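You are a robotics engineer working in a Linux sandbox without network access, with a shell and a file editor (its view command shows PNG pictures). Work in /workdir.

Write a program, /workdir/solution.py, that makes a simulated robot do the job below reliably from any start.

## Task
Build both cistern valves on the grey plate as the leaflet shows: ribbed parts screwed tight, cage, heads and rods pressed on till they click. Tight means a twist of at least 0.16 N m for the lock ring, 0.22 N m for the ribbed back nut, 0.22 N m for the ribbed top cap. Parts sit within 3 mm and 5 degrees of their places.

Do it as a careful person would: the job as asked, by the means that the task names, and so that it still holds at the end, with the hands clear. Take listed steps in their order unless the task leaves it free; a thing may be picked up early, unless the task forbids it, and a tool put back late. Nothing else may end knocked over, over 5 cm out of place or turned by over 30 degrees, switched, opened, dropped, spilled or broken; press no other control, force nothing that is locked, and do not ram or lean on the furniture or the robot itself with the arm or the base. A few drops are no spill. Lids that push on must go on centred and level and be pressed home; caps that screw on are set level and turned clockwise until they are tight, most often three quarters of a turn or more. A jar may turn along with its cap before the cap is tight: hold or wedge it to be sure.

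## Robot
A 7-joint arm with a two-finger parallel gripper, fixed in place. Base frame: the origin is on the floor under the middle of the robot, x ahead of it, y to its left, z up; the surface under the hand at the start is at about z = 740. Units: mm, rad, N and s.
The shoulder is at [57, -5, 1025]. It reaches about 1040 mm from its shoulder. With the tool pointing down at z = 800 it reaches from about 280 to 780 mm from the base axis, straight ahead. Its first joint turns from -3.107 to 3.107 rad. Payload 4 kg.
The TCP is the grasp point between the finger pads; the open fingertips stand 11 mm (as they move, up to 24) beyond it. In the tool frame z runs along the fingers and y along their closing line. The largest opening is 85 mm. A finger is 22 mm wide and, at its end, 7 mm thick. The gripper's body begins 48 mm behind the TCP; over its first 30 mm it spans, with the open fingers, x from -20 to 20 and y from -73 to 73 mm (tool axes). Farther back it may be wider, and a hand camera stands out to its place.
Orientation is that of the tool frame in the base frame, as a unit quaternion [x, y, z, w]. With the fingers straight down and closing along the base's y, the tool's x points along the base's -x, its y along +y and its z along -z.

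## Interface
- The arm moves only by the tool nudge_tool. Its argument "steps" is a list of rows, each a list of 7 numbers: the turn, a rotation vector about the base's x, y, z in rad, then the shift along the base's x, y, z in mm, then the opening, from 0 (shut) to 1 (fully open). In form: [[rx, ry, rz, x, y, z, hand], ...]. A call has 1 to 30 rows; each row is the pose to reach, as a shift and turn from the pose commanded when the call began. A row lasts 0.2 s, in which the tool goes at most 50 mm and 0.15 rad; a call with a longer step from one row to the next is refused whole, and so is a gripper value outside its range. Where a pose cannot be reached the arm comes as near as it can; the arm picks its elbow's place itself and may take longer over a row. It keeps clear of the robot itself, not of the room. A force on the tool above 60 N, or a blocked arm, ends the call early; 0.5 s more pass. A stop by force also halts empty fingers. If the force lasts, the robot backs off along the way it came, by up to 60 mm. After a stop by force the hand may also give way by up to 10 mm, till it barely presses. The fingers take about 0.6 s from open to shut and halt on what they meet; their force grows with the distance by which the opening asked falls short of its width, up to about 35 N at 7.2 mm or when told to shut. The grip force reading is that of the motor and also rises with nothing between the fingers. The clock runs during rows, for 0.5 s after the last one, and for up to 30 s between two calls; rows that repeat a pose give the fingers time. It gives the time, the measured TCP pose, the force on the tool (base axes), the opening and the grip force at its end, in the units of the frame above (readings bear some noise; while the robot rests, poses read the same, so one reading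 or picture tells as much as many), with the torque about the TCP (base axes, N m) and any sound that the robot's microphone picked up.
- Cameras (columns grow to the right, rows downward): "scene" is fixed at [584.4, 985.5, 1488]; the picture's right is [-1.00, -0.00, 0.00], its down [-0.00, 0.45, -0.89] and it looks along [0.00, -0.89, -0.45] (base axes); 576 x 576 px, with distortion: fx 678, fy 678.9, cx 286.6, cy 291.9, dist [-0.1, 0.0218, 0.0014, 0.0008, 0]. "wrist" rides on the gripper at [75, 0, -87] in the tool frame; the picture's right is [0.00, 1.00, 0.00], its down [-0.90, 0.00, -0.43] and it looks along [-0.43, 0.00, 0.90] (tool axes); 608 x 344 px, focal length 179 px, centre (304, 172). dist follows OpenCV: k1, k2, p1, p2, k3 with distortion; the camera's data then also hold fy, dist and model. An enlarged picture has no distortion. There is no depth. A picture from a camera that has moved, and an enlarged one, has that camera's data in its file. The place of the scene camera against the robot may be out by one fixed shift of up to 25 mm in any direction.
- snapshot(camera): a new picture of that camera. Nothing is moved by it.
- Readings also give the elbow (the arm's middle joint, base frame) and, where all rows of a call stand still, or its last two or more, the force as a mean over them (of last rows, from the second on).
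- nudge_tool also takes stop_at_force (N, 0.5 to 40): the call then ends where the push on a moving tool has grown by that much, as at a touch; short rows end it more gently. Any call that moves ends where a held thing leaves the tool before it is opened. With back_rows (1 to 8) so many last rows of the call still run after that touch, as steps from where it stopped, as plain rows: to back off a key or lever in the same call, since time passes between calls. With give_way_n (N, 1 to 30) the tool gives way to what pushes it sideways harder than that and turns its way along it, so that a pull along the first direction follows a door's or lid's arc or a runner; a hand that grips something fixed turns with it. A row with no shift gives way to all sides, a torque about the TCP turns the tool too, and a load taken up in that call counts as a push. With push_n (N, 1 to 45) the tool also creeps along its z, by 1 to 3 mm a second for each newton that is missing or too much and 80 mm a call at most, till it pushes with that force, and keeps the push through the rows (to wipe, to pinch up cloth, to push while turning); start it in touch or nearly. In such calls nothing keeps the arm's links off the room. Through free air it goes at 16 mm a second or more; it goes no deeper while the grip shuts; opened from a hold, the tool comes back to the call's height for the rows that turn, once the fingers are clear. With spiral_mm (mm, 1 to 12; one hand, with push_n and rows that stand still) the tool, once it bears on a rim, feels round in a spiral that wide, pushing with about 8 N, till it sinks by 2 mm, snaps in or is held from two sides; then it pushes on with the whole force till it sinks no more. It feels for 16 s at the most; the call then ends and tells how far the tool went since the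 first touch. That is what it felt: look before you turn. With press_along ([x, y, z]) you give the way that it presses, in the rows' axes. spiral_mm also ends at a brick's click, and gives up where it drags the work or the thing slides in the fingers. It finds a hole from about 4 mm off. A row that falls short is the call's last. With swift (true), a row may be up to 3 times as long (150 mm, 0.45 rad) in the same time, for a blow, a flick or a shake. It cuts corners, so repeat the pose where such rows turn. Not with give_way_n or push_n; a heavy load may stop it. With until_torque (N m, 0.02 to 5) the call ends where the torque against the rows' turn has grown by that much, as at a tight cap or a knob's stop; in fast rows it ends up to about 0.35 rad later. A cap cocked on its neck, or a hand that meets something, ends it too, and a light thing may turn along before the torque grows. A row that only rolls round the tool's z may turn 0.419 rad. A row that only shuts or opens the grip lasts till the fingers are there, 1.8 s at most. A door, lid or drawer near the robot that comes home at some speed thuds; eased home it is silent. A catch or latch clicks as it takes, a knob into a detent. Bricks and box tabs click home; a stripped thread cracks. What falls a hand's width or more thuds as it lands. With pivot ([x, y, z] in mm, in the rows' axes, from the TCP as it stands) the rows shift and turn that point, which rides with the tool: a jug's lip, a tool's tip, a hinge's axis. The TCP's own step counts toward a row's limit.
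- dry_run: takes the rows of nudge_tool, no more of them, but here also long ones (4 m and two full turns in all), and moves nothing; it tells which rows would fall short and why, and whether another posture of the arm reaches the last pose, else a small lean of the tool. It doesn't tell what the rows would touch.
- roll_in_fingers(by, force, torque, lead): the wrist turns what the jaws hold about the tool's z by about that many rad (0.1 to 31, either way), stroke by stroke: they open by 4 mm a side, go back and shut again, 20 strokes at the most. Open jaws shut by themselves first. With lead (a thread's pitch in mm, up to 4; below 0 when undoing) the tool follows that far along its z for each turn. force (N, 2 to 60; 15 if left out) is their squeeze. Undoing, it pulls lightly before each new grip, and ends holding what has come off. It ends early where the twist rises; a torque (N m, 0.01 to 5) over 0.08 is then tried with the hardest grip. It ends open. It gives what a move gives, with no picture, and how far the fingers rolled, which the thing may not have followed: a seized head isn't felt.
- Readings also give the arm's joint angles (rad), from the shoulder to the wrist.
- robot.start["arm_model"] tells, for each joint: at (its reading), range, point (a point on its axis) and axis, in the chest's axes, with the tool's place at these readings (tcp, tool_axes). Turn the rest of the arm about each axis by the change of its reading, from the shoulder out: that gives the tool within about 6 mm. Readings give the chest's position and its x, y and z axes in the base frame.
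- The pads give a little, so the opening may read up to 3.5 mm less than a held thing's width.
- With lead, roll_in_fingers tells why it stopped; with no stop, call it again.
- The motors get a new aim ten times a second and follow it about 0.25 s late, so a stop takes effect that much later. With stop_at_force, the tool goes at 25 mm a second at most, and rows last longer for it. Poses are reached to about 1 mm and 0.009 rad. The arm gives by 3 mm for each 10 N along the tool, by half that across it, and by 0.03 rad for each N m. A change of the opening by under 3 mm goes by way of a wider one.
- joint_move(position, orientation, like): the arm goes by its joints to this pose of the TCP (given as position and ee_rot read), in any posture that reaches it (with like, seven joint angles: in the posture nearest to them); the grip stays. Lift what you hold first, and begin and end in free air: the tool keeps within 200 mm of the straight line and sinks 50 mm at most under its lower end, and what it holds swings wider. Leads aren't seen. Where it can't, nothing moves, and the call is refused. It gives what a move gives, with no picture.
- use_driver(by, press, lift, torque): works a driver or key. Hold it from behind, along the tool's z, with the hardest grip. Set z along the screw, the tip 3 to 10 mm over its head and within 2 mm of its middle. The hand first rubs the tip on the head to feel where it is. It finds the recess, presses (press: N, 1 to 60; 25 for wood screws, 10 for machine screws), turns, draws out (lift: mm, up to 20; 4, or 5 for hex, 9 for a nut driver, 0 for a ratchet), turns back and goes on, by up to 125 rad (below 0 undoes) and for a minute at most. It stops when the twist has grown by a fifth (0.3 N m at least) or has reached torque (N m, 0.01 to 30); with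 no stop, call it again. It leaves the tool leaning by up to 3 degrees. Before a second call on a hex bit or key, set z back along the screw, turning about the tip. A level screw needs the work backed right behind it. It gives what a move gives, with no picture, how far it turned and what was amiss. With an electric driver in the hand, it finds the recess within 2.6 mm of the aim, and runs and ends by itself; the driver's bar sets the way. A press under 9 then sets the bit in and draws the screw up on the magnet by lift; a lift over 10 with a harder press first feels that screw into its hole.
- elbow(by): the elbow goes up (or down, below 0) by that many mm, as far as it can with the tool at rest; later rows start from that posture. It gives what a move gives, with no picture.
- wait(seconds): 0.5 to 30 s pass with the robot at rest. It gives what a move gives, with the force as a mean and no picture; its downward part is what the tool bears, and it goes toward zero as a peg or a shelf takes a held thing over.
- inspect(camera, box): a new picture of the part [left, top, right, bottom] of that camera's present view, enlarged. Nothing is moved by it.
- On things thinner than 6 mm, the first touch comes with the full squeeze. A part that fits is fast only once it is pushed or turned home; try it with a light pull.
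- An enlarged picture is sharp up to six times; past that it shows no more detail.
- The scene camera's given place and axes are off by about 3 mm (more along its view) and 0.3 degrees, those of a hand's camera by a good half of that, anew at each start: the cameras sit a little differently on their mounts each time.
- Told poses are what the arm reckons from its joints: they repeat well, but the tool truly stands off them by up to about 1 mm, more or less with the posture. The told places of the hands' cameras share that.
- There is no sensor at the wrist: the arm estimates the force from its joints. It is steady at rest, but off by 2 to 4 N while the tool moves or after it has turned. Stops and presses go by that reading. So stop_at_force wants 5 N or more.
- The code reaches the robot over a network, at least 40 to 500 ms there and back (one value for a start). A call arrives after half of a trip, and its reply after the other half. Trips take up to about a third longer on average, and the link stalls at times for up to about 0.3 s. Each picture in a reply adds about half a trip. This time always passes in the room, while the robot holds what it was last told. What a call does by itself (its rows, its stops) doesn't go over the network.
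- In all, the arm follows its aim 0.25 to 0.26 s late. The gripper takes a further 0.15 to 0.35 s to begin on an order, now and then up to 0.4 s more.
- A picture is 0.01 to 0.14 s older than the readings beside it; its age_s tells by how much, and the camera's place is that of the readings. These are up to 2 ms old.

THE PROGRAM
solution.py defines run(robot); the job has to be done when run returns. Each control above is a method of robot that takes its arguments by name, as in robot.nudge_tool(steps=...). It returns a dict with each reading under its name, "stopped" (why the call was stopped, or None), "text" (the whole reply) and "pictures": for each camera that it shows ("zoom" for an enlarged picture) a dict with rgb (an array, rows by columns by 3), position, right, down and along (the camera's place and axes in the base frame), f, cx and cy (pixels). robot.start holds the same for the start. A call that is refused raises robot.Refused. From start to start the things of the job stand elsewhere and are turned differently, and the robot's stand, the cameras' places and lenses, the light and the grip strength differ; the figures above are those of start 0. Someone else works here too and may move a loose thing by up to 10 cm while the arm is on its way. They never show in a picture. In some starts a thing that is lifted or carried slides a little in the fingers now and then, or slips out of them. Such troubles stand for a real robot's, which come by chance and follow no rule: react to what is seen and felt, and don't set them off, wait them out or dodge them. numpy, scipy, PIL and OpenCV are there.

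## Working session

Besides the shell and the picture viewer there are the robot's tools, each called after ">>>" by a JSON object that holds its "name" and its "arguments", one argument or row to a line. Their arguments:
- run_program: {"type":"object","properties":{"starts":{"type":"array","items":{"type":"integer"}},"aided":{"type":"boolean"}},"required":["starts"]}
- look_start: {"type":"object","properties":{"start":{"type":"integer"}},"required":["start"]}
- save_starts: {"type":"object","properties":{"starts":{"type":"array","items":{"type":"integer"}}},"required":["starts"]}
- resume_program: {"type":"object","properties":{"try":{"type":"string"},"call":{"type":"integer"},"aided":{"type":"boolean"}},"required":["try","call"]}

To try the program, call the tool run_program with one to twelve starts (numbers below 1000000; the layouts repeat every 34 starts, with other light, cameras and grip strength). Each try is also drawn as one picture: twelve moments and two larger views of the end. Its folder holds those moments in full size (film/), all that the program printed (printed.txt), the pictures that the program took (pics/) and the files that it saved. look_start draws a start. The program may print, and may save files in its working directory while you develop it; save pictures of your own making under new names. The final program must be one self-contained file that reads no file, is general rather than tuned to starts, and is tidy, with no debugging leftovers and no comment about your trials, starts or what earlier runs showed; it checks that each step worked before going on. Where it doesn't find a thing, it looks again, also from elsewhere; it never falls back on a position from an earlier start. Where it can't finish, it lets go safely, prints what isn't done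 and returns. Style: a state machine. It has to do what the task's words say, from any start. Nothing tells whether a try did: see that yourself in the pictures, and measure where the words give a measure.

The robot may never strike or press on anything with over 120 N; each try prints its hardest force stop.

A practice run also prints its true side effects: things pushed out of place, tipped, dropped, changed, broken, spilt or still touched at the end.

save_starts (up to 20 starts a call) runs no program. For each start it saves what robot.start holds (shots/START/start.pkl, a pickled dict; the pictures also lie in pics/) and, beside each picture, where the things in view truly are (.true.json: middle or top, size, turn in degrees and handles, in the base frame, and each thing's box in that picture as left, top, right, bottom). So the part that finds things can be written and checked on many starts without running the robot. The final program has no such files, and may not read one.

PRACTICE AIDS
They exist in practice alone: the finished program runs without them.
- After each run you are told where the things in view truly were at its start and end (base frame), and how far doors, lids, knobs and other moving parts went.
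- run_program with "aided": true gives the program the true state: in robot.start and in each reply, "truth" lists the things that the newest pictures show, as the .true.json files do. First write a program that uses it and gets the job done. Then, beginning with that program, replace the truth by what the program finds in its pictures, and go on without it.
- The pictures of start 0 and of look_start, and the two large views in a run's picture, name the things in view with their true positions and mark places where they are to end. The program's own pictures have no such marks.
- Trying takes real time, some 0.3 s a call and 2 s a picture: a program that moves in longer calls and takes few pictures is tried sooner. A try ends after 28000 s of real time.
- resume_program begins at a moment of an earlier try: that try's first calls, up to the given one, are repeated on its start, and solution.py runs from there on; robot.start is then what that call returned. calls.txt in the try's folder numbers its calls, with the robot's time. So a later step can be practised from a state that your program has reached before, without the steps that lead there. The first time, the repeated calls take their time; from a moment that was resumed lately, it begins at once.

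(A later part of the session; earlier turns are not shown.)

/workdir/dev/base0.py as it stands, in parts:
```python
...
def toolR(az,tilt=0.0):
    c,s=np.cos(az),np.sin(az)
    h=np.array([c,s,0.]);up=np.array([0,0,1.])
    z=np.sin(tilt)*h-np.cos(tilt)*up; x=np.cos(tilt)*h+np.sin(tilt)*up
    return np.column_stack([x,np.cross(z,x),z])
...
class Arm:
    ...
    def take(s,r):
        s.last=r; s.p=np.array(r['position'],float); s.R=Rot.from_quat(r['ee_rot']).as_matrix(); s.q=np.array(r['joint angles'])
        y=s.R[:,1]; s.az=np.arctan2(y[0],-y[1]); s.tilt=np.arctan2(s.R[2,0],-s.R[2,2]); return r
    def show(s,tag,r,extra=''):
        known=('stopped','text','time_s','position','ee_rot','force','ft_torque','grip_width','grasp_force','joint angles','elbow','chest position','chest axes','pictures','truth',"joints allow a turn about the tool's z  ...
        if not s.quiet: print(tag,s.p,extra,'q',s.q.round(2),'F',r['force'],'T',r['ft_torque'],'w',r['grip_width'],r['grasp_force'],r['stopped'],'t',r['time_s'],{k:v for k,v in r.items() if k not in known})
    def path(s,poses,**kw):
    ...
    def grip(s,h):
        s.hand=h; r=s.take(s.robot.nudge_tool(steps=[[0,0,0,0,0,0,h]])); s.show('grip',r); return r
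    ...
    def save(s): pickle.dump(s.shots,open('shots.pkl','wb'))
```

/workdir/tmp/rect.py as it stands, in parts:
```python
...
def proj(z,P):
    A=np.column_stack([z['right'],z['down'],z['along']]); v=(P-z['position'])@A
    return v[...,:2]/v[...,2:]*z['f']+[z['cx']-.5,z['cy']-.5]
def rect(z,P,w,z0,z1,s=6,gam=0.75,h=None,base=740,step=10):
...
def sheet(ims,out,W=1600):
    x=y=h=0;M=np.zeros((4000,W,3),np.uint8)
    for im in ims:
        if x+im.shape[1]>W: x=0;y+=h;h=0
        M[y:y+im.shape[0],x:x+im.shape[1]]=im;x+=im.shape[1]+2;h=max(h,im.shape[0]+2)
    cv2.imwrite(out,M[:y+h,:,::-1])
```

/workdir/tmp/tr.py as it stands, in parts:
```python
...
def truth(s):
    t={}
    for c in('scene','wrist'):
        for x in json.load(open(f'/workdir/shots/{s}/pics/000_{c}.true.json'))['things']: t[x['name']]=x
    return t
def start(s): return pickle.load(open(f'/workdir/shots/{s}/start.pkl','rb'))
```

View /workdir/tmp/a.png

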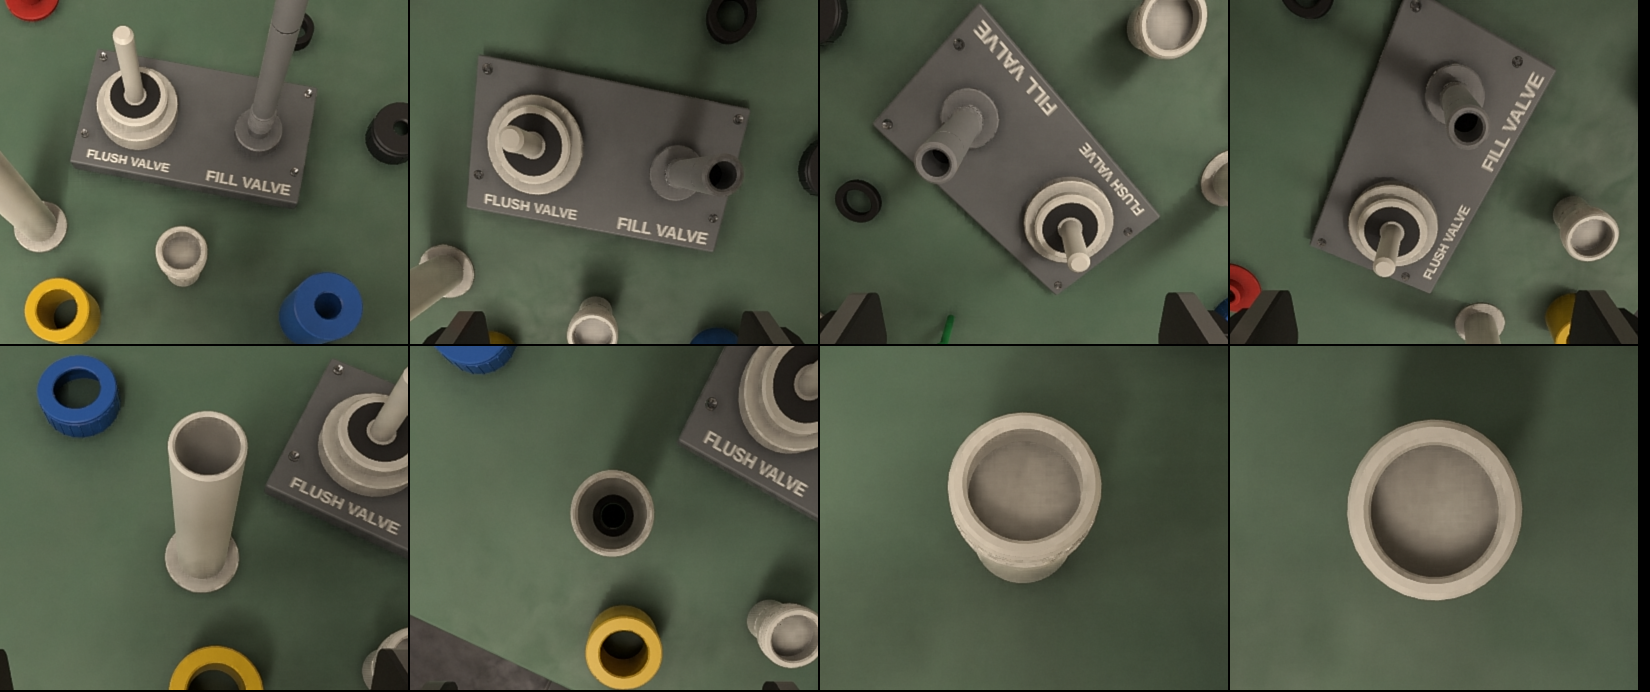

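```bash
cd /workdir; cat > dev/vis0.py <<'E'
import numpy as np, cv2
from scipy.spatial.transform import Rotation as Rot
UP=np.array([0,0,1.])
def unit(v): return v/np.linalg.norm(v,axis=-1,keepdims=True)
def turn(v): return Rot.from_rotvec(v).as_matrix()
class Shape:
    CELL=0.1
    def __init__(s,*solids):
        s.solids=[]
        for solid in solids:
            off,prof=solid if isinstance(solid,tuple) else (0,solid)
            prof=np.array(prof,float)
            g=np.zeros((int(prof[:,1].max()/s.CELL)+12,int(prof[:,0].max()/s.CELL)+6),np.uint8)
            cv2.fillPoly(g,[np.round(prof/s.CELL+[0,5]).astype(np.int32)],1)
            s.solids.append((np.array([off,0,0.]),prof,cv2.erode(g,np.ones((5,5),np.uint8))>0))
        s.height=max(p[:,1].max() for _,p,_ in s.solids); s.radius=max(p[:,0].max()+abs(o[0]) for o,p,_ in s.solids)
    def holds(s,P):
        hit=np.zeros(P.shape[:-1],bool)
        for o,_,g in s.solids:
            r=np.minimum(np.hypot(P[...,0]-o[0],P[...,1])/s.CELL+.5,g.shape[1]-1).astype(int)
            z=np.clip(P[...,2]/s.CELL+5.5,0,g.shape[0]-1).astype(int)
            hit|=g[z,r]
        return hit
    def hides(s,P,eye):
        t=np.r_[0.3:4:.4,4:np.hypot(s.height,2*s.radius):1.5]
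        return s.holds(P[:,None]+unit(eye-P)[:,None]*t[:,None]).any(1)
    def edges(s,eye,gap=1.5):
        P,T,I=[],[],[]
        for k,(o,prof,_) in enumerate(s.solids):
            e=eye-o; far=np.hypot(e[0],e[1]); b=np.arctan2(e[1],e[0])
            for j,((r,z),(r2,z2)) in enumerate(zip(prof,np.roll(prof,-1,0))):
                if r==0: continue
                a=b+np.linspace(0,2*np.pi,2*int(np.pi*r/gap+4),endpoint=False)
                P.append(o+np.c_[r*np.cos(a),r*np.sin(a),z+0*a]); T.append(np.c_[-np.sin(a),np.cos(a),0*a]); I+=[(k,j,0)]*len(a)
                if abs(r2-r)<.3 and z2-z>2 and far>1.2*r:
                    h=np.arange(z+gap/2,z2,gap)
                    for a in (b-np.arccos(r/far),b+np.arccos(r/far)):
                        P.append(o+np.c_[r*np.cos(a)+0*h,r*np.sin(a)+0*h,h]); T.append(np.tile(UP,(len(h),1))); I+=[(k,j,1)]*len(h)
        P,T,I=np.vstack(P),np.vstack(T),np.array(I)
        m=~s.hides(P,eye)
        return P[m],T[m],I[m]
class View:
    def __init__(s,z,cal=np.zeros(6)):
        s.z=z; s.rgb=z['rgb']; s.f=z['f']; s.c=np.array([z['cx'],z['cy']])-.5
        s.set(cal)
        im=cv2.GaussianBlur(np.sqrt(s.rgb.astype(np.float32)+8),(0,0),0.9)
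        s.gx=cv2.Scharr(im,-1,1,0)/32; s.gy=cv2.Scharr(im,-1,0,1)/32
        s.noise=float(np.median(np.linalg.norm(s.gx,axis=2)))+.01
    def set(s,cal):
        z=s.z; u,_,v=np.linalg.svd(np.column_stack([z['right'],z['down'],z['along']])); A=u@v
        s.eye=z['position']+A@cal[:3]; s.A=A@turn(cal[3:])
    def project(s,P):
        v=(P-s.eye)@s.A
        return v[...,:2]/np.maximum(v[...,2:],1)*s.f+s.c
    def probe(s,P,T,L):
        uv=s.project(P); t=unit(s.project(P+.1*T)-uv+1e-9); n=np.c_[-t[:,1],t[:,0]]
        k=np.arange(-L-1,L+2); m=(uv[:,None]+n[:,None]*k[:,None]).astype(np.float32)
        gx,gy=(cv2.remap(g,m,None,cv2.INTER_LINEAR) for g in (s.gx,s.gy))
        dn=np.linalg.norm(gx*n[:,0,None,None]+gy*n[:,1,None,None],axis=2); dt=np.linalg.norm(gx*t[:,0,None,None]+gy*t[:,1,None,None],axis=2)
        a,b,c=dn[:,:-2],dn[:,1:-1],dn[:,2:]
        e=np.maximum(b-2*dt[:,1:-1]-s.noise,0)*((b>a)&(b>=c))
        return uv,n,k[1:-1]+np.clip((a-c)/np.minimum(2*(a+c-2*b),-1e-6),-.5,.5),e/(e+3*s.noise)
def settle(J,S,W,sigmas,prior,x0=None,pull=None):
    x=np.zeros(J.shape[1]) if x0 is None else x0
    pull=np.zeros(len(x)) if pull is None else pull
    for sg in sigmas:
        for _ in range(4):
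            w=W*np.exp(-.5*((S-(J@x)[:,None])/sg)**2); m=w.sum(1)+1e-9; t=(w*S).sum(1)/m
            x=np.linalg.solve((J.T*m)@J+np.diag(prior),(J.T*m)@t+prior*pull)
    return x,m
def draw(v,P,zoom=2,col=(255,0,255),im=None):
    if im is None: im=cv2.resize((255*(v.rgb/255.)**.8).astype(np.uint8),None,fx=zoom,fy=zoom,interpolation=cv2.INTER_CUBIC)
    for u in (v.project(P)+.5)*zoom-.5: cv2.circle(im,tuple(np.round(u*16).astype(int).tolist()),8,col,-1,cv2.LINE_AA,4)
    return im
def crop(v,P,im,zoom=2,m=12):
    u=v.project(P)*zoom; a=np.maximum(u.min(0)-m,0).astype(int); b=(u.max(0)+m).astype(int)
    return im[a[1]:b[1],a[0]:b[0]]
E
cd tmp; cat > pl.py <<'E'
import sys; sys.path.append('../dev')
from vis0 import *; from rect import sheet,rect; import pickle,json
from PIL import Image
np.set_printoptions(suppress=True,precision=2)
S=pickle.load(open('../runs/004_start0/shots.pkl','rb'))
V=[View(z) for z in S if z['tag']=='plate']
def tri(obs):
    A=0;b=0
    for i,u in obs:
        v=V[i]; d=unit(v.A@np.r_[(np.array(u)+[100-410*i,0]-v.c)/v.f,1]); M=np.eye(3)-np.outer(d,d); A=A+M;b=b+M@v.eye
    return np.linalg.solve(A,b)
print('pin',tri([(0,(123,35)),(1,(511,137)),(2,(1079,262)),(3,(1384,267))]))
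print('stem',tri([(1,(722,175)),(2,(935,162)),(3,(1467,126))]))
print('disc',tri([(0,(135,94)),(1,(533,143)),(2,(1070,227)),(3,(1393,229))]))
print('flange',tri([(0,(258,129)),(1,(677,172)),(2,(970,117)),(3,(1454,94))]))
for c in ([(1,(478,56)),(2,(1056,293)),(3,(1311,244))],[(1,(467,206)),(2,(1160,215)),(3,(1430,293))],[(1,(712,251)),(2,(980,8)),(3,(1554,71))],[(1,(749,107)),(2,(873,125)),(0,(316,89))]): print(tri(c))
z=json.load(open('../runs/001_start0/pics/004_zoom.json')); z={k:np.array(v) for k,v in z.items()}; z['rgb']=np.array(Image.open('../runs/001_start0/pics/004_zoom.png').convert('RGB'))
v=View(z);ims=[]
for P,u in ((tri([(0,(123,35)),(1,(511,137)),(2,(1079,262)),(3,(1384,267))]),(206,224)),(tri([(1,(722,175)),(2,(935,162)),(3,(1467,126))]),(368,51))):
    d=unit(v.A@np.r_[(np.array(u)-v.c)/v.f,1]); z2=dict(z); z2['position']=P-d*np.linalg.norm(P-v.eye)
    ims.append(rect(z2,P,38,-10,165,s=4))
sheet(ims,'a.png',620)
E
python3 pl.py
```

```text
pin [ 566.29 -283.62  822.89]
stem [ 490.78 -359.43  868.32]
disc [ 565.85 -284.5   770.85]
flange [ 491.15 -359.2   757.41]
[ 644.75 -284.6   737.4 ]
[ 564.6  -204.46  738.21]
[ 420.61 -351.2   745.3 ]
[ 499.79 -429.34  748.63]
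```

View /workdir/tmp/a.png

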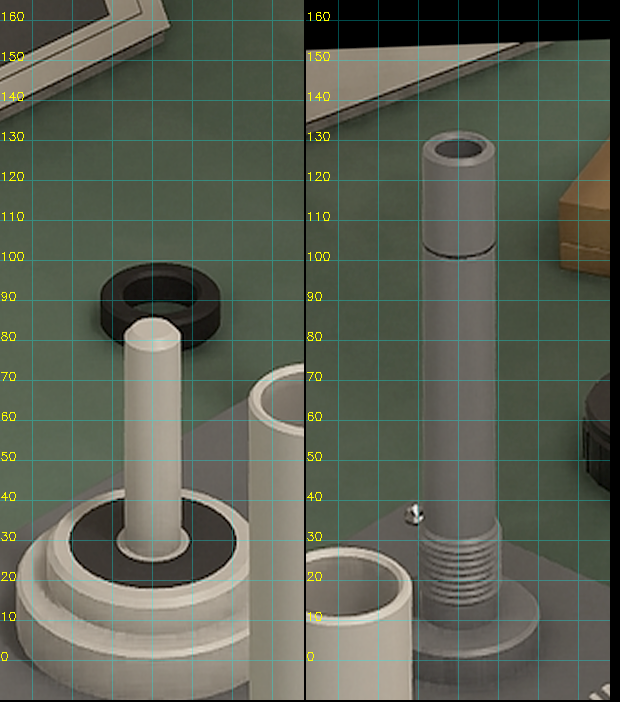

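```bash
cd /workdir; cat > dev/shapes0.py <<'E'
def ring(ri,ro,h,ci=.8,co=.8): return [[ri,0],[ro,.4],[ro,h-co],[ro-co,h],[ri+ci,h],[ri,h-ci]]
SOCK=[[4,24],[7.5,24],[7.5,35.2],[6.7,36],[4.8,36],[4,35.2]]
ROD=[[0,0],[2.5,0],[3.5,1],[3.5,44],[7,44.4],[7,55.2],[6.2,56],[0,56]]
PROF={
'flush seal':[[[7.8,0],[25,.4],[25,3.2],[24.2,4],[12,4],[12,13.2],[11.2,14],[8.6,14],[7.8,13.2]]],
'overflow pipe':[[[12.2,0],[23,.4],[23,3.2],[22.2,4],[15,4],[15,134.2],[14.2,135],[13,135],[12.2,134.2]]],
'weight ring':[ring(16,23,12)],'yellow float':[ring(16,24.5,36)],'rubber washer':[ring(10.5,17,9)],'blue float':[ring(10,25,48)],
'inlet filter':[[[0,0],[5.5,.4],[5.5,36.2],[4.7,37],[0,37]]],
'diaphragm plug':[[[0,0],[14,.4],[14,9.2],[13.2,10],[6,10],[6,22.2],[5.2,23],[0,23]]],
'valve cage':[[[26.5,0],[30,.4],[30,13.2],[29.2,14],[26.5,14]],[[16,80],[30,80.4],[30,87.2],[29.2,88],[20,88],[20,98],[21,99],[21,110],[19.2,112],[16.8,112],[16,111.2]]],
'lock ring':[[[21,0],[26,.4],[26,18.2],[25.2,19],[16.8,19],[16,18.2],[16,16],[21,16]]],
'rod head':[[[15.5,0],[20,.4],[20,15],[24.5,15.4],[24.5,23.2],[23.7,24],[0,24],[0,15],[15.5,15]],(13,SOCK),(-13,SOCK)],
'green push rod':[ROD],'orange push rod':[ROD],
'ribbed back nut':[ring(10.2,20,16)],
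'inlet head':[[[9.5,0],[14.5,.4],[14.5,34],[17.5,34],[18.5,36],[18.5,47],[17,49],[15.2,49],[14.4,48.2],[14.4,39],[0,39],[0,24],[9.5,24]]],
'ribbed top cap':[[[19,0],[24,.4],[24,16.2],[23.2,17],[7.8,17],[7,16.2],[7,14],[19,14]]],
'seat':[[[0,10],[34,10],[34,19.2],[33.2,20],[26,20],[26,29.2],[25.2,30],[21,30],[9,30],[7,30],[7,81],[5,83],[0,83]]],
'stem':[[[0,10],[20,10],[20,15.2],[19.2,16],[9,16],[10,20],[10,36],[9,37],[9,105],[9,127.2],[8.2,128],[6.8,128],[6,127.2],[6,108],[0,108]]],
}
E
cd tmp; cat > cal.py <<'E'
import sys; sys.path.append('../dev')
from vis0 import *; from shapes0 import *; from rect import sheet; import pickle; from tr import truth
np.set_printoptions(suppress=True,precision=2,linewidth=200)
S=pickle.load(open('../runs/004_start0/shots.pkl','rb'));T=truth(0)
pos={n:np.array([*t['centre'][:2],740.]) for n,t in T.items()}; pos['seat']=np.array([566,-284.3,740]);pos['stem']=np.array([491,-359.3,740])
Rs={n:np.eye(3) for n in pos}; Rs['rod head']=turn([0,0,np.radians(26)])
names=list(pos); obs=[]
for z in S:
    if z['tag']=='hand': continue
    v=View(z)
    for n in names:
        u=v.project(pos[n]+[[0,0,0],[0,0,Shape(*PROF[n]).height]])
        if n==z['tag'] or (z['tag']=='plate' and n in('seat','stem')): obs.append((n,v))
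cal=np.zeros(6); off=np.zeros((len(obs),2))
prof={n:[(s[0],np.array(s[1],float)) if isinstance(s,tuple) else (0,np.array(s,float)) for s in PROF[n]] for n in names}
p0={n:[p.copy() for _,p in prof[n]] for n in names}
idx={};k=6+2*len(names)+2*len(obs);k0=k
for n in names:
    for a,(o,p) in enumerate(prof[n]):
        for j in range(len(p)): idx[n,a,j]=k;k+=2
for it in range(10):
    Js,Ss,Ws=[],[],[]
    for oi,(n,v) in enumerate(obs):
        v.set(cal); sh=Shape(*prof[n]); R=Rs[n]; P,Tn,I=sh.edges(R.T@(v.eye-pos[n]),2.0)
        rad=unit((P-np.array([sh.solids[a][0] for a in I[:,0]]))*[1,1,0])@R.T
        P=P@R.T+pos[n]; uv,nn,s,w=v.probe(P,Tn@R.T,14)
        g=np.stack([((v.project(P+.01*e)-uv)*nn).sum(1)/.01 for e in np.eye(3)],1)
        J=np.zeros((len(P),k)); J[:,:3]=-g@v.A; J[:,3:6]=-np.cross(P-v.eye,g)@v.A
        i=6+2*names.index(n);J[:,i:i+2]=g[:,:2]; i=6+2*len(names)+2*oi;J[:,i:i+2]=g[:,:2]
        ii=np.array([idx[n,a,j] for a,j,_ in I]); J[np.arange(len(P)),ii]=(g*rad).sum(1); J[np.arange(len(P)),ii+1]=g[:,2]
        Js.append(J);Ss.append(s);Ws.append(w)
    prior=np.r_[[1]*3,[3e5]*3,[.01]*(2*len(names)),[100]*(2*len(obs)),[1e6 if it<4 else 20]*(k-k0)]
    pull=np.zeros(k); pull[:6]=-cal; pull[6+2*len(names):k0]=-off.ravel()
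    for (n,a,j),i in idx.items(): pull[i:i+2]=p0[n][a][j]-prof[n][a][1][j]
    x,m=settle(np.vstack(Js),np.vstack(Ss),np.vstack(Ws),[[6,4],[3,3],[2,2],[1.5,1.5],[2.5,2],[2,1.5],[1.5,1],[1,1],[1,1],[1,1]][it],prior,pull=pull)
    cal+=x[:6]; off+=x[6+2*len(names):k0].reshape(-1,2)
    for i,n in enumerate(names): pos[n][:2]+=x[6+2*i:8+2*i]
    for (n,a,j),i in idx.items():
        if prof[n][a][1][j,0]>0: prof[n][a][1][j]+=x[i:i+2]
    if it in (3,9): print(cal[:3],np.degrees(cal[3:]),m.mean(),off.std())
for n in names: print(n,pos[n][:2],' | '.join(' '.join('%.1f,%.1f'%tuple(q) for q in p) for _,p in prof[n]))
ims=[];cnt={}
for oi,(n,v) in enumerate(obs):
    cnt[n]=cnt.get(n,0)+1
    if cnt[n]>1: continue
    v.set(cal);R=Rs[n];P=Shape(*prof[n]).edges(R.T@(v.eye-pos[n]),3)[0]@R.T+pos[n]+[*off[oi],0]
    ims.append(crop(v,P,draw(v,P,1.5),1.5))
ims.sort(key=lambda i:-i.shape[0]);sheet(ims,'a.png',1600)
E
time python3 cal.py
```

```text
[0.04 0.73 2.51] [-0.04  0.17  0.17] 0.6055707862354311 0.38885731438330823
[-0.07  0.88  2.03] [-0.08  0.2   0.15] 0.675895721194008 0.543610633468621
flush seal [ 727.31 -267.96] 7.7,-0.1 24.8,0.8 25.0,3.1 25.0,3.2 11.8,4.0 11.8,13.1 11.7,14.7 7.4,13.3 7.4,13.2
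overflow pipe [ 531.33 -156.94] 13.3,0.0 22.6,0.5 23.1,3.2 23.0,3.9 15.0,4.0 15.0,134.5 14.9,134.8 12.4,134.8 12.4,134.5
weight ring [827.31  33.3 ] 16.1,0.3 22.8,0.1 22.9,11.2 22.9,11.3 15.6,11.3 15.6,11.2
yellow float [ 448.06 -136.81] 15.7,0.3 24.5,0.6 24.5,35.1 24.5,35.3 15.6,35.4 15.6,35.2
rubber washer [ 558.56 -448.89] 10.8,0.8 16.6,0.8 16.9,8.3 16.9,8.4 10.6,8.4 10.6,8.3
blue float [ 335.75 -304.36] 9.8,0.2 25.0,0.5 25.0,47.3 24.9,47.7 9.7,47.8 9.7,47.4
inlet filter [ 184.59 -562.96] 0.0,0.0 5.3,0.8 5.4,36.2 5.4,36.4 0.0,37.0
diaphragm plug [ 215.81 -519.54] 0.0,0.0 13.6,0.7 13.8,8.9 13.8,9.0 6.2,10.0 6.0,21.9 5.1,23.1 0.0,23.0
valve cage [ 838.48 -226.97] 27.0,0.5 29.5,0.8 30.0,13.4 29.9,13.5 26.6,13.6 | 15.6,79.9 29.9,79.7 29.8,87.4 29.8,87.5 19.9,88.8 20.0,98.0 20.9,99.7 20.8,110.5 20.3,111.6 15.6,111.5 15.5,111.4
lock ring [ 662.82 -113.09] 21.6,0.5 25.9,0.7 26.0,18.4 26.0,18.5 15.5,18.4 15.5,18.3 15.7,16.1 21.0,16.0
rod head [ 892.23 -160.08] 15.5,0.0 19.6,0.8 20.0,15.0 24.5,15.0 24.5,23.0 24.5,23.1 0.0,24.0 0.0,15.0 15.5,15.0 | 4.0,24.0 7.5,24.0 7.4,35.2 6.9,36.0 4.8,36.0 4.0,35.2 | 4.0,24.0 7.5,24.0 7.5,35.2 6.7,36.0 4.8,36.0 4.0,35.2
green push rod [ 672.93 -381.6 ] 0.0,0.0 2.5,0.1 3.4,1.1 3.5,44.0 7.2,44.1 7.0,55.4 7.0,55.5 0.0,56.0
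orange push rod [ 331.47 -668.32] 0.0,0.0 2.4,0.1 3.4,1.2 3.5,44.0 7.0,43.9 7.0,55.5 7.0,55.7 0.0,56.0
ribbed back nut [ 190.51 -413.33] 10.9,0.0 20.6,0.8 19.6,15.1 19.6,15.9 10.5,15.7 10.5,15.2
inlet head [ 429.18 -238.51] 9.5,0.0 13.9,0.6 14.5,34.0 17.5,34.0 18.4,36.1 19.1,47.4 17.5,49.2 14.0,48.8 13.9,48.3 14.5,39.2 0.0,39.0 0.0,24.0 9.5,24.0
ribbed top cap [ 424.4  -461.29] 19.2,0.2 23.8,0.7 24.0,16.1 24.0,16.1 8.0,17.2 6.9,16.1 6.9,14.1 19.0,14.0
seat [ 564.81 -283.2 ] 0.0,10.0 33.3,10.3 34.2,21.8 34.1,22.1 25.2,20.2 25.9,29.6 25.9,29.9 20.7,31.5 9.0,30.4 8.7,30.2 7.1,81.8 6.9,83.1 0.0,83.0
stem [ 490.33 -357.41] 0.0,10.0 19.4,10.1 19.9,15.6 19.8,17.0 8.7,16.1 9.7,20.0 10.2,36.0 9.0,36.9 9.0,105.0 8.9,127.1 7.5,128.0 7.2,128.0 5.2,127.5 6.4,108.1 0.0,108.0
real	0m9.850s
user	0m15.818s
sys	0m1.249s
```

View /workdir/tmp/a.png

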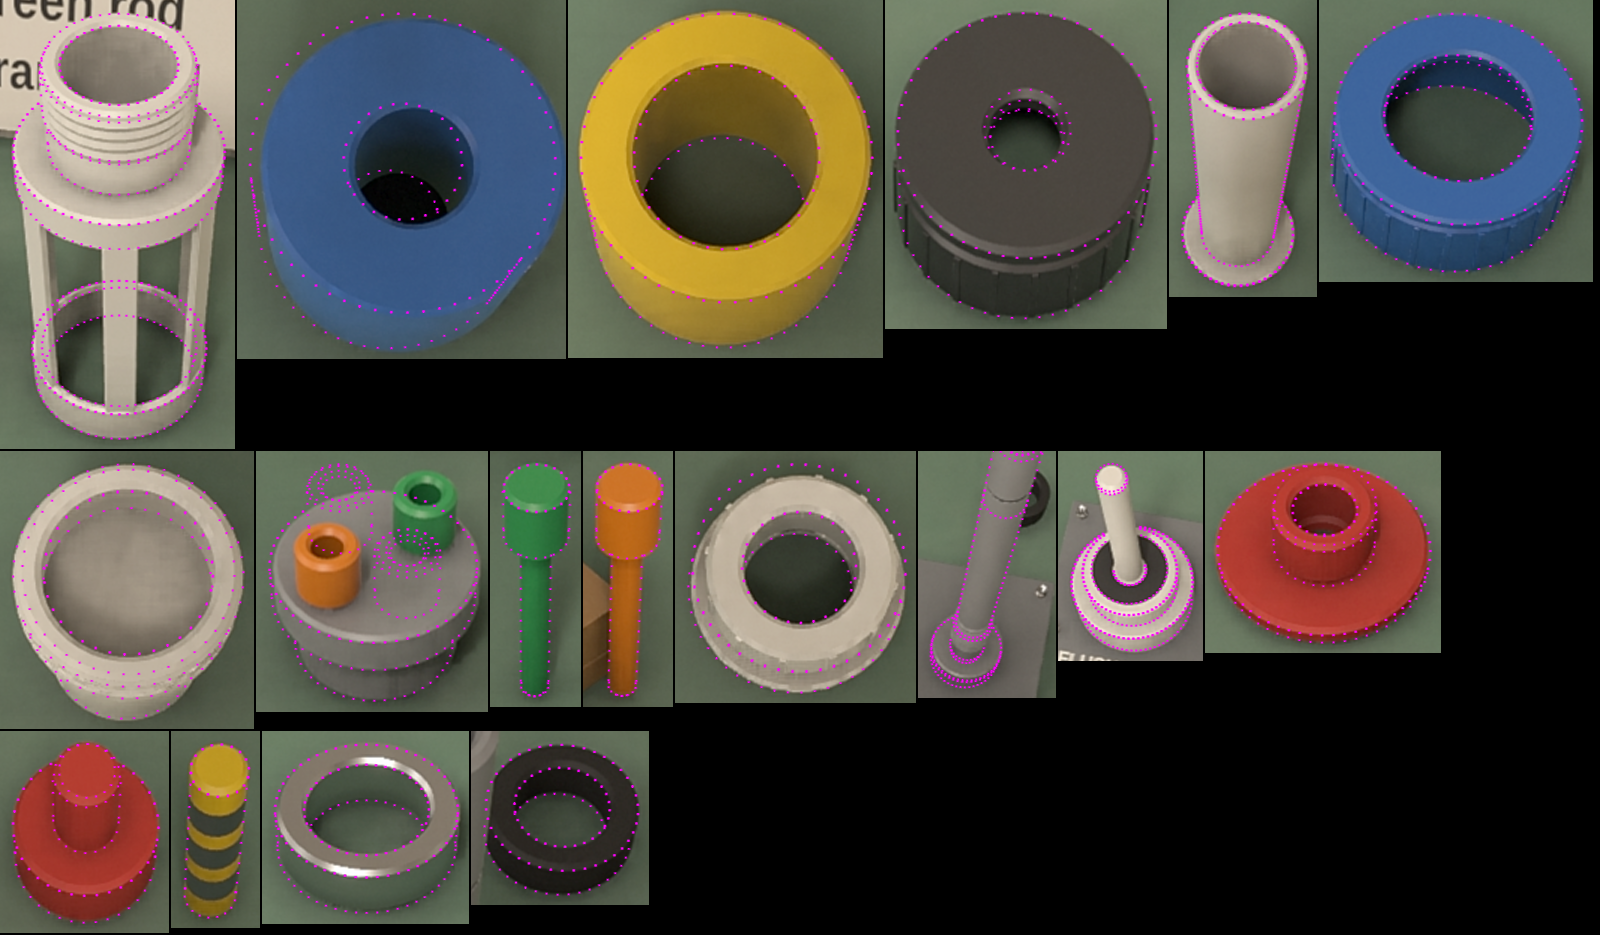

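```bash
cd /workdir
cat >> dev/base0.py <<'E'
import builtins
_log=open('log.txt','w')
def print(*a): builtins.print(*a,file=_log,flush=True)
def Rz(a): return Rot.from_rotvec([0,0,a]).as_matrix()
def Ry(a): return Rot.from_rotvec([0,a,0]).as_matrix()
def ik(p,R):
    w=np.asarray(p)-309.5*R[:,2]-[60,0,1025]; r=np.hypot(w[0],w[1]); d=np.linalg.norm(w)
    q1=np.arctan2(w[1],w[0])+24.5/r
    q4=np.arccos(np.clip((d*d-420.8**2-314.3**2)/(2*420.8*314.3),-1,1))
    q2=np.arctan2(r,w[2])-np.arctan2(314.3*np.sin(q4),420.8+314.3*np.cos(q4))
    M=(Rz(q1)@Ry(q2+q4)).T@R@Rz(np.pi)
    return np.array([q1,q2,0,q4,-np.arctan2(M[1,2],M[0,2]),np.arccos(M[2,2]),-np.arctan2(M[2,1],-M[2,0])])
def jm(a,p,az,tilt=0):
    R=toolR(az,tilt);q=ik(p,R);t=time.time()
    r=a.take(a.robot.joint_move(position=[float(x) for x in p],orientation=Rot.from_matrix(R).as_quat().tolist(),like=q.tolist()))
    a.show('jm',r,f"err {np.round(a.p-p,1)} {np.round(Rot.from_matrix(R@a.R.T).as_rotvec(),3)} dq {(a.q-q).round(2)} {time.time()-t:.1f}s")
E
cat dev/base0.py > solution.py; cat >> solution.py <<'E'
def run(robot):
    a=Arm(robot)
    def e(tag,r,p,R):
        a.take(r); print('  ',tag,np.round(a.p-p,1),np.round(1000*Rot.from_matrix(R@a.R.T).as_rotvec()),r['force'],r['time_s'])
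    for p,az,tilt in (([566,-284,1000],-0.5,0),([491,-359,1000],0.7,0.55),([300,-250,960],-2,0)):
        jm(a,p,az,tilt); p=np.array(p,float); R=toolR(az,tilt)
        for i in range(2): e('wait',robot.wait(seconds=0.5),p,R)
        for d,n,still in (([0,0,-60],2,0),([0,0,0],1,0),([0,0,0],3,0),([.3,0,0],1,0),([.3,0,0],1,0),([0,-.5,0],1,1),([0,0,-5],2,0),([0,0,-5],2,0),([0,0,-20],4,0),([3,3,0],1,2)):
            d=np.array(d);p=p+d
            e(str(d),robot.nudge_tool(steps=[[0,0,0,*(d*min(1,k/n)).tolist(),1] for k in range(1,n+still+1)]),p,R)
        robot.nudge_tool(steps=[[0,0,0,0,0,45,1],[0,0,0,0,0,90,1]])
    for h in (0.8,0.7,.6,.5,.4,.3,.2,.1,0): a.grip(h)
E
```

```text
(no output)
```

>>> {"name": "run_program", "arguments": {
  "starts": [0]
}}

```text
start 0: the program ran to its end; ended at 81 s after 51 calls; force stops 0; side effects: none; picture: runs/005_start0/film.png
truly, at the start (base frame, mm): flush seal middle [728.0, -267.0, 747.0], turned -31.0 degrees; overflow pipe middle [532.0, -157.0, 807.0], turned 49.0 degrees; weight ring middle [828.0, 34.0, 746.0], turned 113.0 degrees; yellow float middle [449.0, -137.0, 758.0], turned 77.0 degrees; rubber washer middle [560.0, -448.0, 744.0], turned -164.0 degrees; blue float middle [336.0, -304.0, 764.0], turned 171.0 degrees; inlet filter middle [186.0, -562.0, 758.0], turned -175.0 degrees; diaphragm plug middle [217.0, -519.0, 751.0], turned -55.0 degrees; valve cage middle [839.0, -227.0, 796.0], turned 45.0 degrees; lock ring middle [663.0, -113.0, 749.0], turned 167.0 degrees; rod head middle [893.0, -159.0, 758.0], turned 116.0 degrees; green push rod middle [674.0, -381.0, 768.0], turned -2.0 degrees; orange push rod middle [333.0, -668.0, 768.0], turned 141.0 degrees; ribbed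 back nut middle [192.0, -413.0, 748.0], turned 9.0 degrees; inlet head middle [430.0, -238.0, 764.0], turned 70.0 degrees; ribbed top cap middle [426.0, -461.0, 748.0], turned -170.0 degrees
truly, at the end (base frame, mm): flush seal middle [728.0, -267.0, 747.0], turned -31.0 degrees; overflow pipe middle [532.0, -157.0, 807.0], turned 49.0 degrees; weight ring middle [828.0, 34.0, 746.0], turned 113.0 degrees; yellow float middle [449.0, -137.0, 758.0], turned 77.0 degrees; rubber washer middle [560.0, -448.0, 744.0], turned -164.0 degrees; blue float middle [336.0, -304.0, 764.0], turned 171.0 degrees; inlet filter middle [186.0, -562.0, 758.0], turned -175.0 degrees; diaphragm plug middle [217.0, -519.0, 751.0], turned -55.0 degrees; valve cage middle [839.0, -227.0, 796.0], turned 45.0 degrees; lock ring middle [663.0, -113.0, 749.0], turned 167.0 degrees; rod head middle [893.0, -159.0, 758.0], turned 116.0 degrees; green push rod middle [674.0, -381.0, 768.0], turned -2.0 degrees; orange push rod middle [333.0, -668.0, 768.0], turned 141.0 degrees; ribbed back nut middle [192.0, -413.0, 748.0], turned 9.0 degrees; inlet head middle [430.0, -238.0, 764.0], turned 70.0 degrees; ribbed top cap middle [426.0, -461.0, 748.0], turned -170.0 degrees
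```

```bash
cd /workdir; d=$(ls -d runs/*|tail -1); cat $d/log.txt | tr -s ' ' | sed 's/^grip.* w /w /; s/None.*mean.*//'
```

```text
jm [ 566.2 -283.5 999.7] err [ 0.2 0.5 -0.3] [ 0. 0.002 -0.001] dq [-0.04 -0. 0. 0. 0. -0. 0.04] 4.4s q [-0.51 0.69 0. 1.01 0. 1.44 0.01] F [4.1, -0.8, 2.8] T [-0.07, 0.21, 0.51] w 85.2 0.1 None t 7.1 {}
 wait [0. 0.4 0. ] [ 0. 2. -1.] [4.1, -1.0, 2.9] 8.3
 wait [ 0. 0.4 -0.1] [ 0. 2. -1.] [4.3, -1.0, 2.9] 9.6
 [ 0 0 -60] [0.4 0. 0.1] [ 0. 2. -1.] [3.8, 0.0, 2.2] 10.7
 [0 0 0] [0.1 0.1 0.3] [ 0. 2. -1.] [4.1, -0.1, 2.3] 11.7
 [0 0 0] [0.1 0.1 0.2] [ 0. 2. -1.] [4.2, -0.1, 2.2] 13.0
 [0.3 0. 0. ] [-0.2 0.1 0.2] [ 0. 2. -1.] [4.1, -0.2, 2.2] 14.0
 [0.3 0. 0. ] [-0.5 0.1 0.2] [ 0. 2. -1.] [4.1, -0.1, 2.2] 14.9
 [ 0. -0.5 0. ] [-0.5 0.6 0.2] [ 0. 2. -1.] [4.2, -0.2, 2.2] 16.0
 [ 0 0 -5] [ 0.1 -0.2 0. ] [ 0. 0. -1.] [3.9, -0.9, 2.3] 17.1
 [ 0 0 -5] [ 0.4 -0.3 0.1] [ 0. 2. -1.] [4.1, -0.9, 2.8] 18.5
 [ 0 0 -20] [-0.1 0.2 -0.2] [ 0. 0. -1.] [5.2, -0.7, 2.4] 20.0
 [3 3 0] [-0.1 -0.5 -0.4] [ 0. 2. -1.] [4.9, -1.2, 2.9] 21.4
jm [ 491.4 -359.3 1000.3] err [ 0.4 -0.3 0.3] [ 0.001 0. -0.002] dq [-0.05 0. -0. -0. 0.01 0.02 0.04] 3.8s q [-0.99 0.66 -0. 1.22 -0.56 1.37 1.83] F [5.1, -0.1, 2.3] T [-0.07, 0.38, 0.6] w 85.2 0.1 None t 28.7 {}
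 wait [ 0.4 -0.3 0.3] [ 1. 0. -2.] [5.3, -0.5, 2.6] 30.0
 wait [ 0.4 -0.2 0.2] [ 1. 0. -2.] [5.0, -0.6, 2.9] 31.3
 [ 0 0 -60] [-0.1 -0.1 -0.1] [-0. 2. -2.] [5.3, -0.9, 2.6] 32.4
 [0 0 0] [-0.1 0.2 0. ] [ 1. 0. -2.] [5.2, -0.9, 2.8] 33.4
 [0 0 0] [-0.1 0.2 -0.2] [ 1. 0. -2.] [5.2, -1.1, 2.7] 34.8
 [0.3 0. 0. ] [-0.4 0.2 -0.1] [ 1. 0. -2.] [5.3, -1.1, 2.6] 35.7
 [0.3 0. 0. ] [ 0.3 -0.2 0.4] [ 1. 0. -2.] [5.0, -1.2, 3.1] 36.6
 [ 0. -0.5 0. ] [0.5 0.6 0.1] [ 1. 0. -2.] [4.6, -0.8, 2.8] 37.8
 [ 0 0 -5] [-0.1 -0.1 -0.7] [ 1. 0. -2.] [5.0, -1.2, 3.1] 39.0
 [ 0 0 -5] [-0.2 -0.2 -0.2] [ 1. 0. -2.] [4.7, -0.8, 3.2] 40.1
 [ 0 0 -20] [-0.2 -0.5 -0.1] [ 1. 0. -2.] [5.0, -0.1, 3.2] 41.6
 [3 3 0] [ 0.5 -0.4 0.1] [ 1. 0. -2.] [4.9, -0.1, 2.4] 43.0
jm [ 300.4 -249.6 959.8] err [ 0.4 0.4 -0.2] [-0.003 0.001 -0.002] dq [-0.07 -0. 0. 0. -0. -0. 0.08] 5.2s q [-0.81 0.19 0. 1.94 -0. 1. -1.19] F [2.6, -1.1, 1.9] T [0.2, 0.1, 0.3] w 85.2 0.0 None t 53.9 {}
 wait [ 0.4 0.4 -0.3] [-3. 1. -2.] [2.6, -1.2, 2.2] 55.1
 wait [ 0.4 0.4 -0.3] [-3. 1. -2.] [2.5, -1.1, 2.0] 56.4
 [ 0 0 -60] [ 0.2 -0.1 0.1] [-2. -1. 1.] [3.2, -0.8, 2.7] 57.5
 [0 0 0] [0.1 0.3 0.1] [-3. 1. -2.] [3.7, -1.0, 3.0] 58.4
 [0 0 0] [0.1 0.3 0. ] [-3. 1. -2.] [3.8, -0.9, 3.2] 59.7
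 [0.3 0. 0. ] [-0.2 0.3 0.1] [-3. 1. -2.] [3.7, -0.7, 3.2] 60.7
 [0.3 0. 0. ] [-0.5 0.3 0.1] [-3. 1. -2.] [3.8, -0.7, 3.2] 61.6
 [ 0. -0.5 0. ] [0.1 0.2 0.2] [-3. 1. -2.] [3.4, -0.8, 2.9] 62.7
 [ 0 0 -5] [0.4 0.1 0.2] [-3. 1. -2.] [3.0, -0.4, 2.7] 63.9
 [ 0 0 -5] [ 0.2 0. -0.4] [-2. -1. -2.] [3.3, 0.2, 3.0] 65.0
 [ 0 0 -20] [-0.5 -0.1 0. ] [-3. 1. -2.] [2.0, 0.0, 3.6] 66.5
 [3 3 0] [ 0. -0.2 0.3] [-3. 1. -2.] [1.9, -0.1, 2.2] 67.9
w 68.0 0.1 
w 60.0 0.2 
w 51.1 0.0 
w 42.4 0.1 
w 34.4 0.0 
w 25.2 0.0 
w 17.2 0.0 
w 8.4 0.0 
w 0.0 28.2 
```

```bash
cd /workdir
sed -i 's/+24.5\/r//' dev/base0.py; cat dev/base0.py > solution.py; cat >> solution.py <<'E'
import cv2
def run(robot):
    a=Arm(robot)
    b,r=np.meshgrid(np.arange(-2.6,2.6,.04),np.arange(300,880,20))
    P=np.stack([60+r*np.cos(b),r*np.sin(b),740+0*r],-1); g=np.zeros(b.shape,bool)
    for c in robot.start['pictures'].values():
        v=(P-c['position'])@np.column_stack([c['right'],c['down'],c['along']])
        m=(v[...,:2]/np.maximum(v[...,2:],1)*c['f']+[c['cx'],c['cy']]).astype(np.float32)
        k=cv2.remap(cv2.blur(c['rgb'],(5,5)),m,None,cv2.INTER_LINEAR).astype(float)
        g|=(k[...,1]>1.07*k[...,0])&(k[...,1]>1.1*k[...,2])
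    lo,hi=np.percentile(b[g],[2,98]); print(lo,hi)
    poses=[(x,560,0.28) for x in np.linspace(lo+.3,hi-.3,5)]+[(x,450,0.08) for x in np.linspace(hi-.35,lo+.35,4)]
    for x,r,t in poses:
        jm(a,[60+r*np.cos(x),r*np.sin(x),1090],x,t)
        z=dict(robot.inspect(camera='wrist',box=[114,0,494,215])['pictures']['zoom']); z.update(tcp=a.p,R=a.R,w=85);a.shots.append(z)
    a.save()
E
```

```text
(no output)
```

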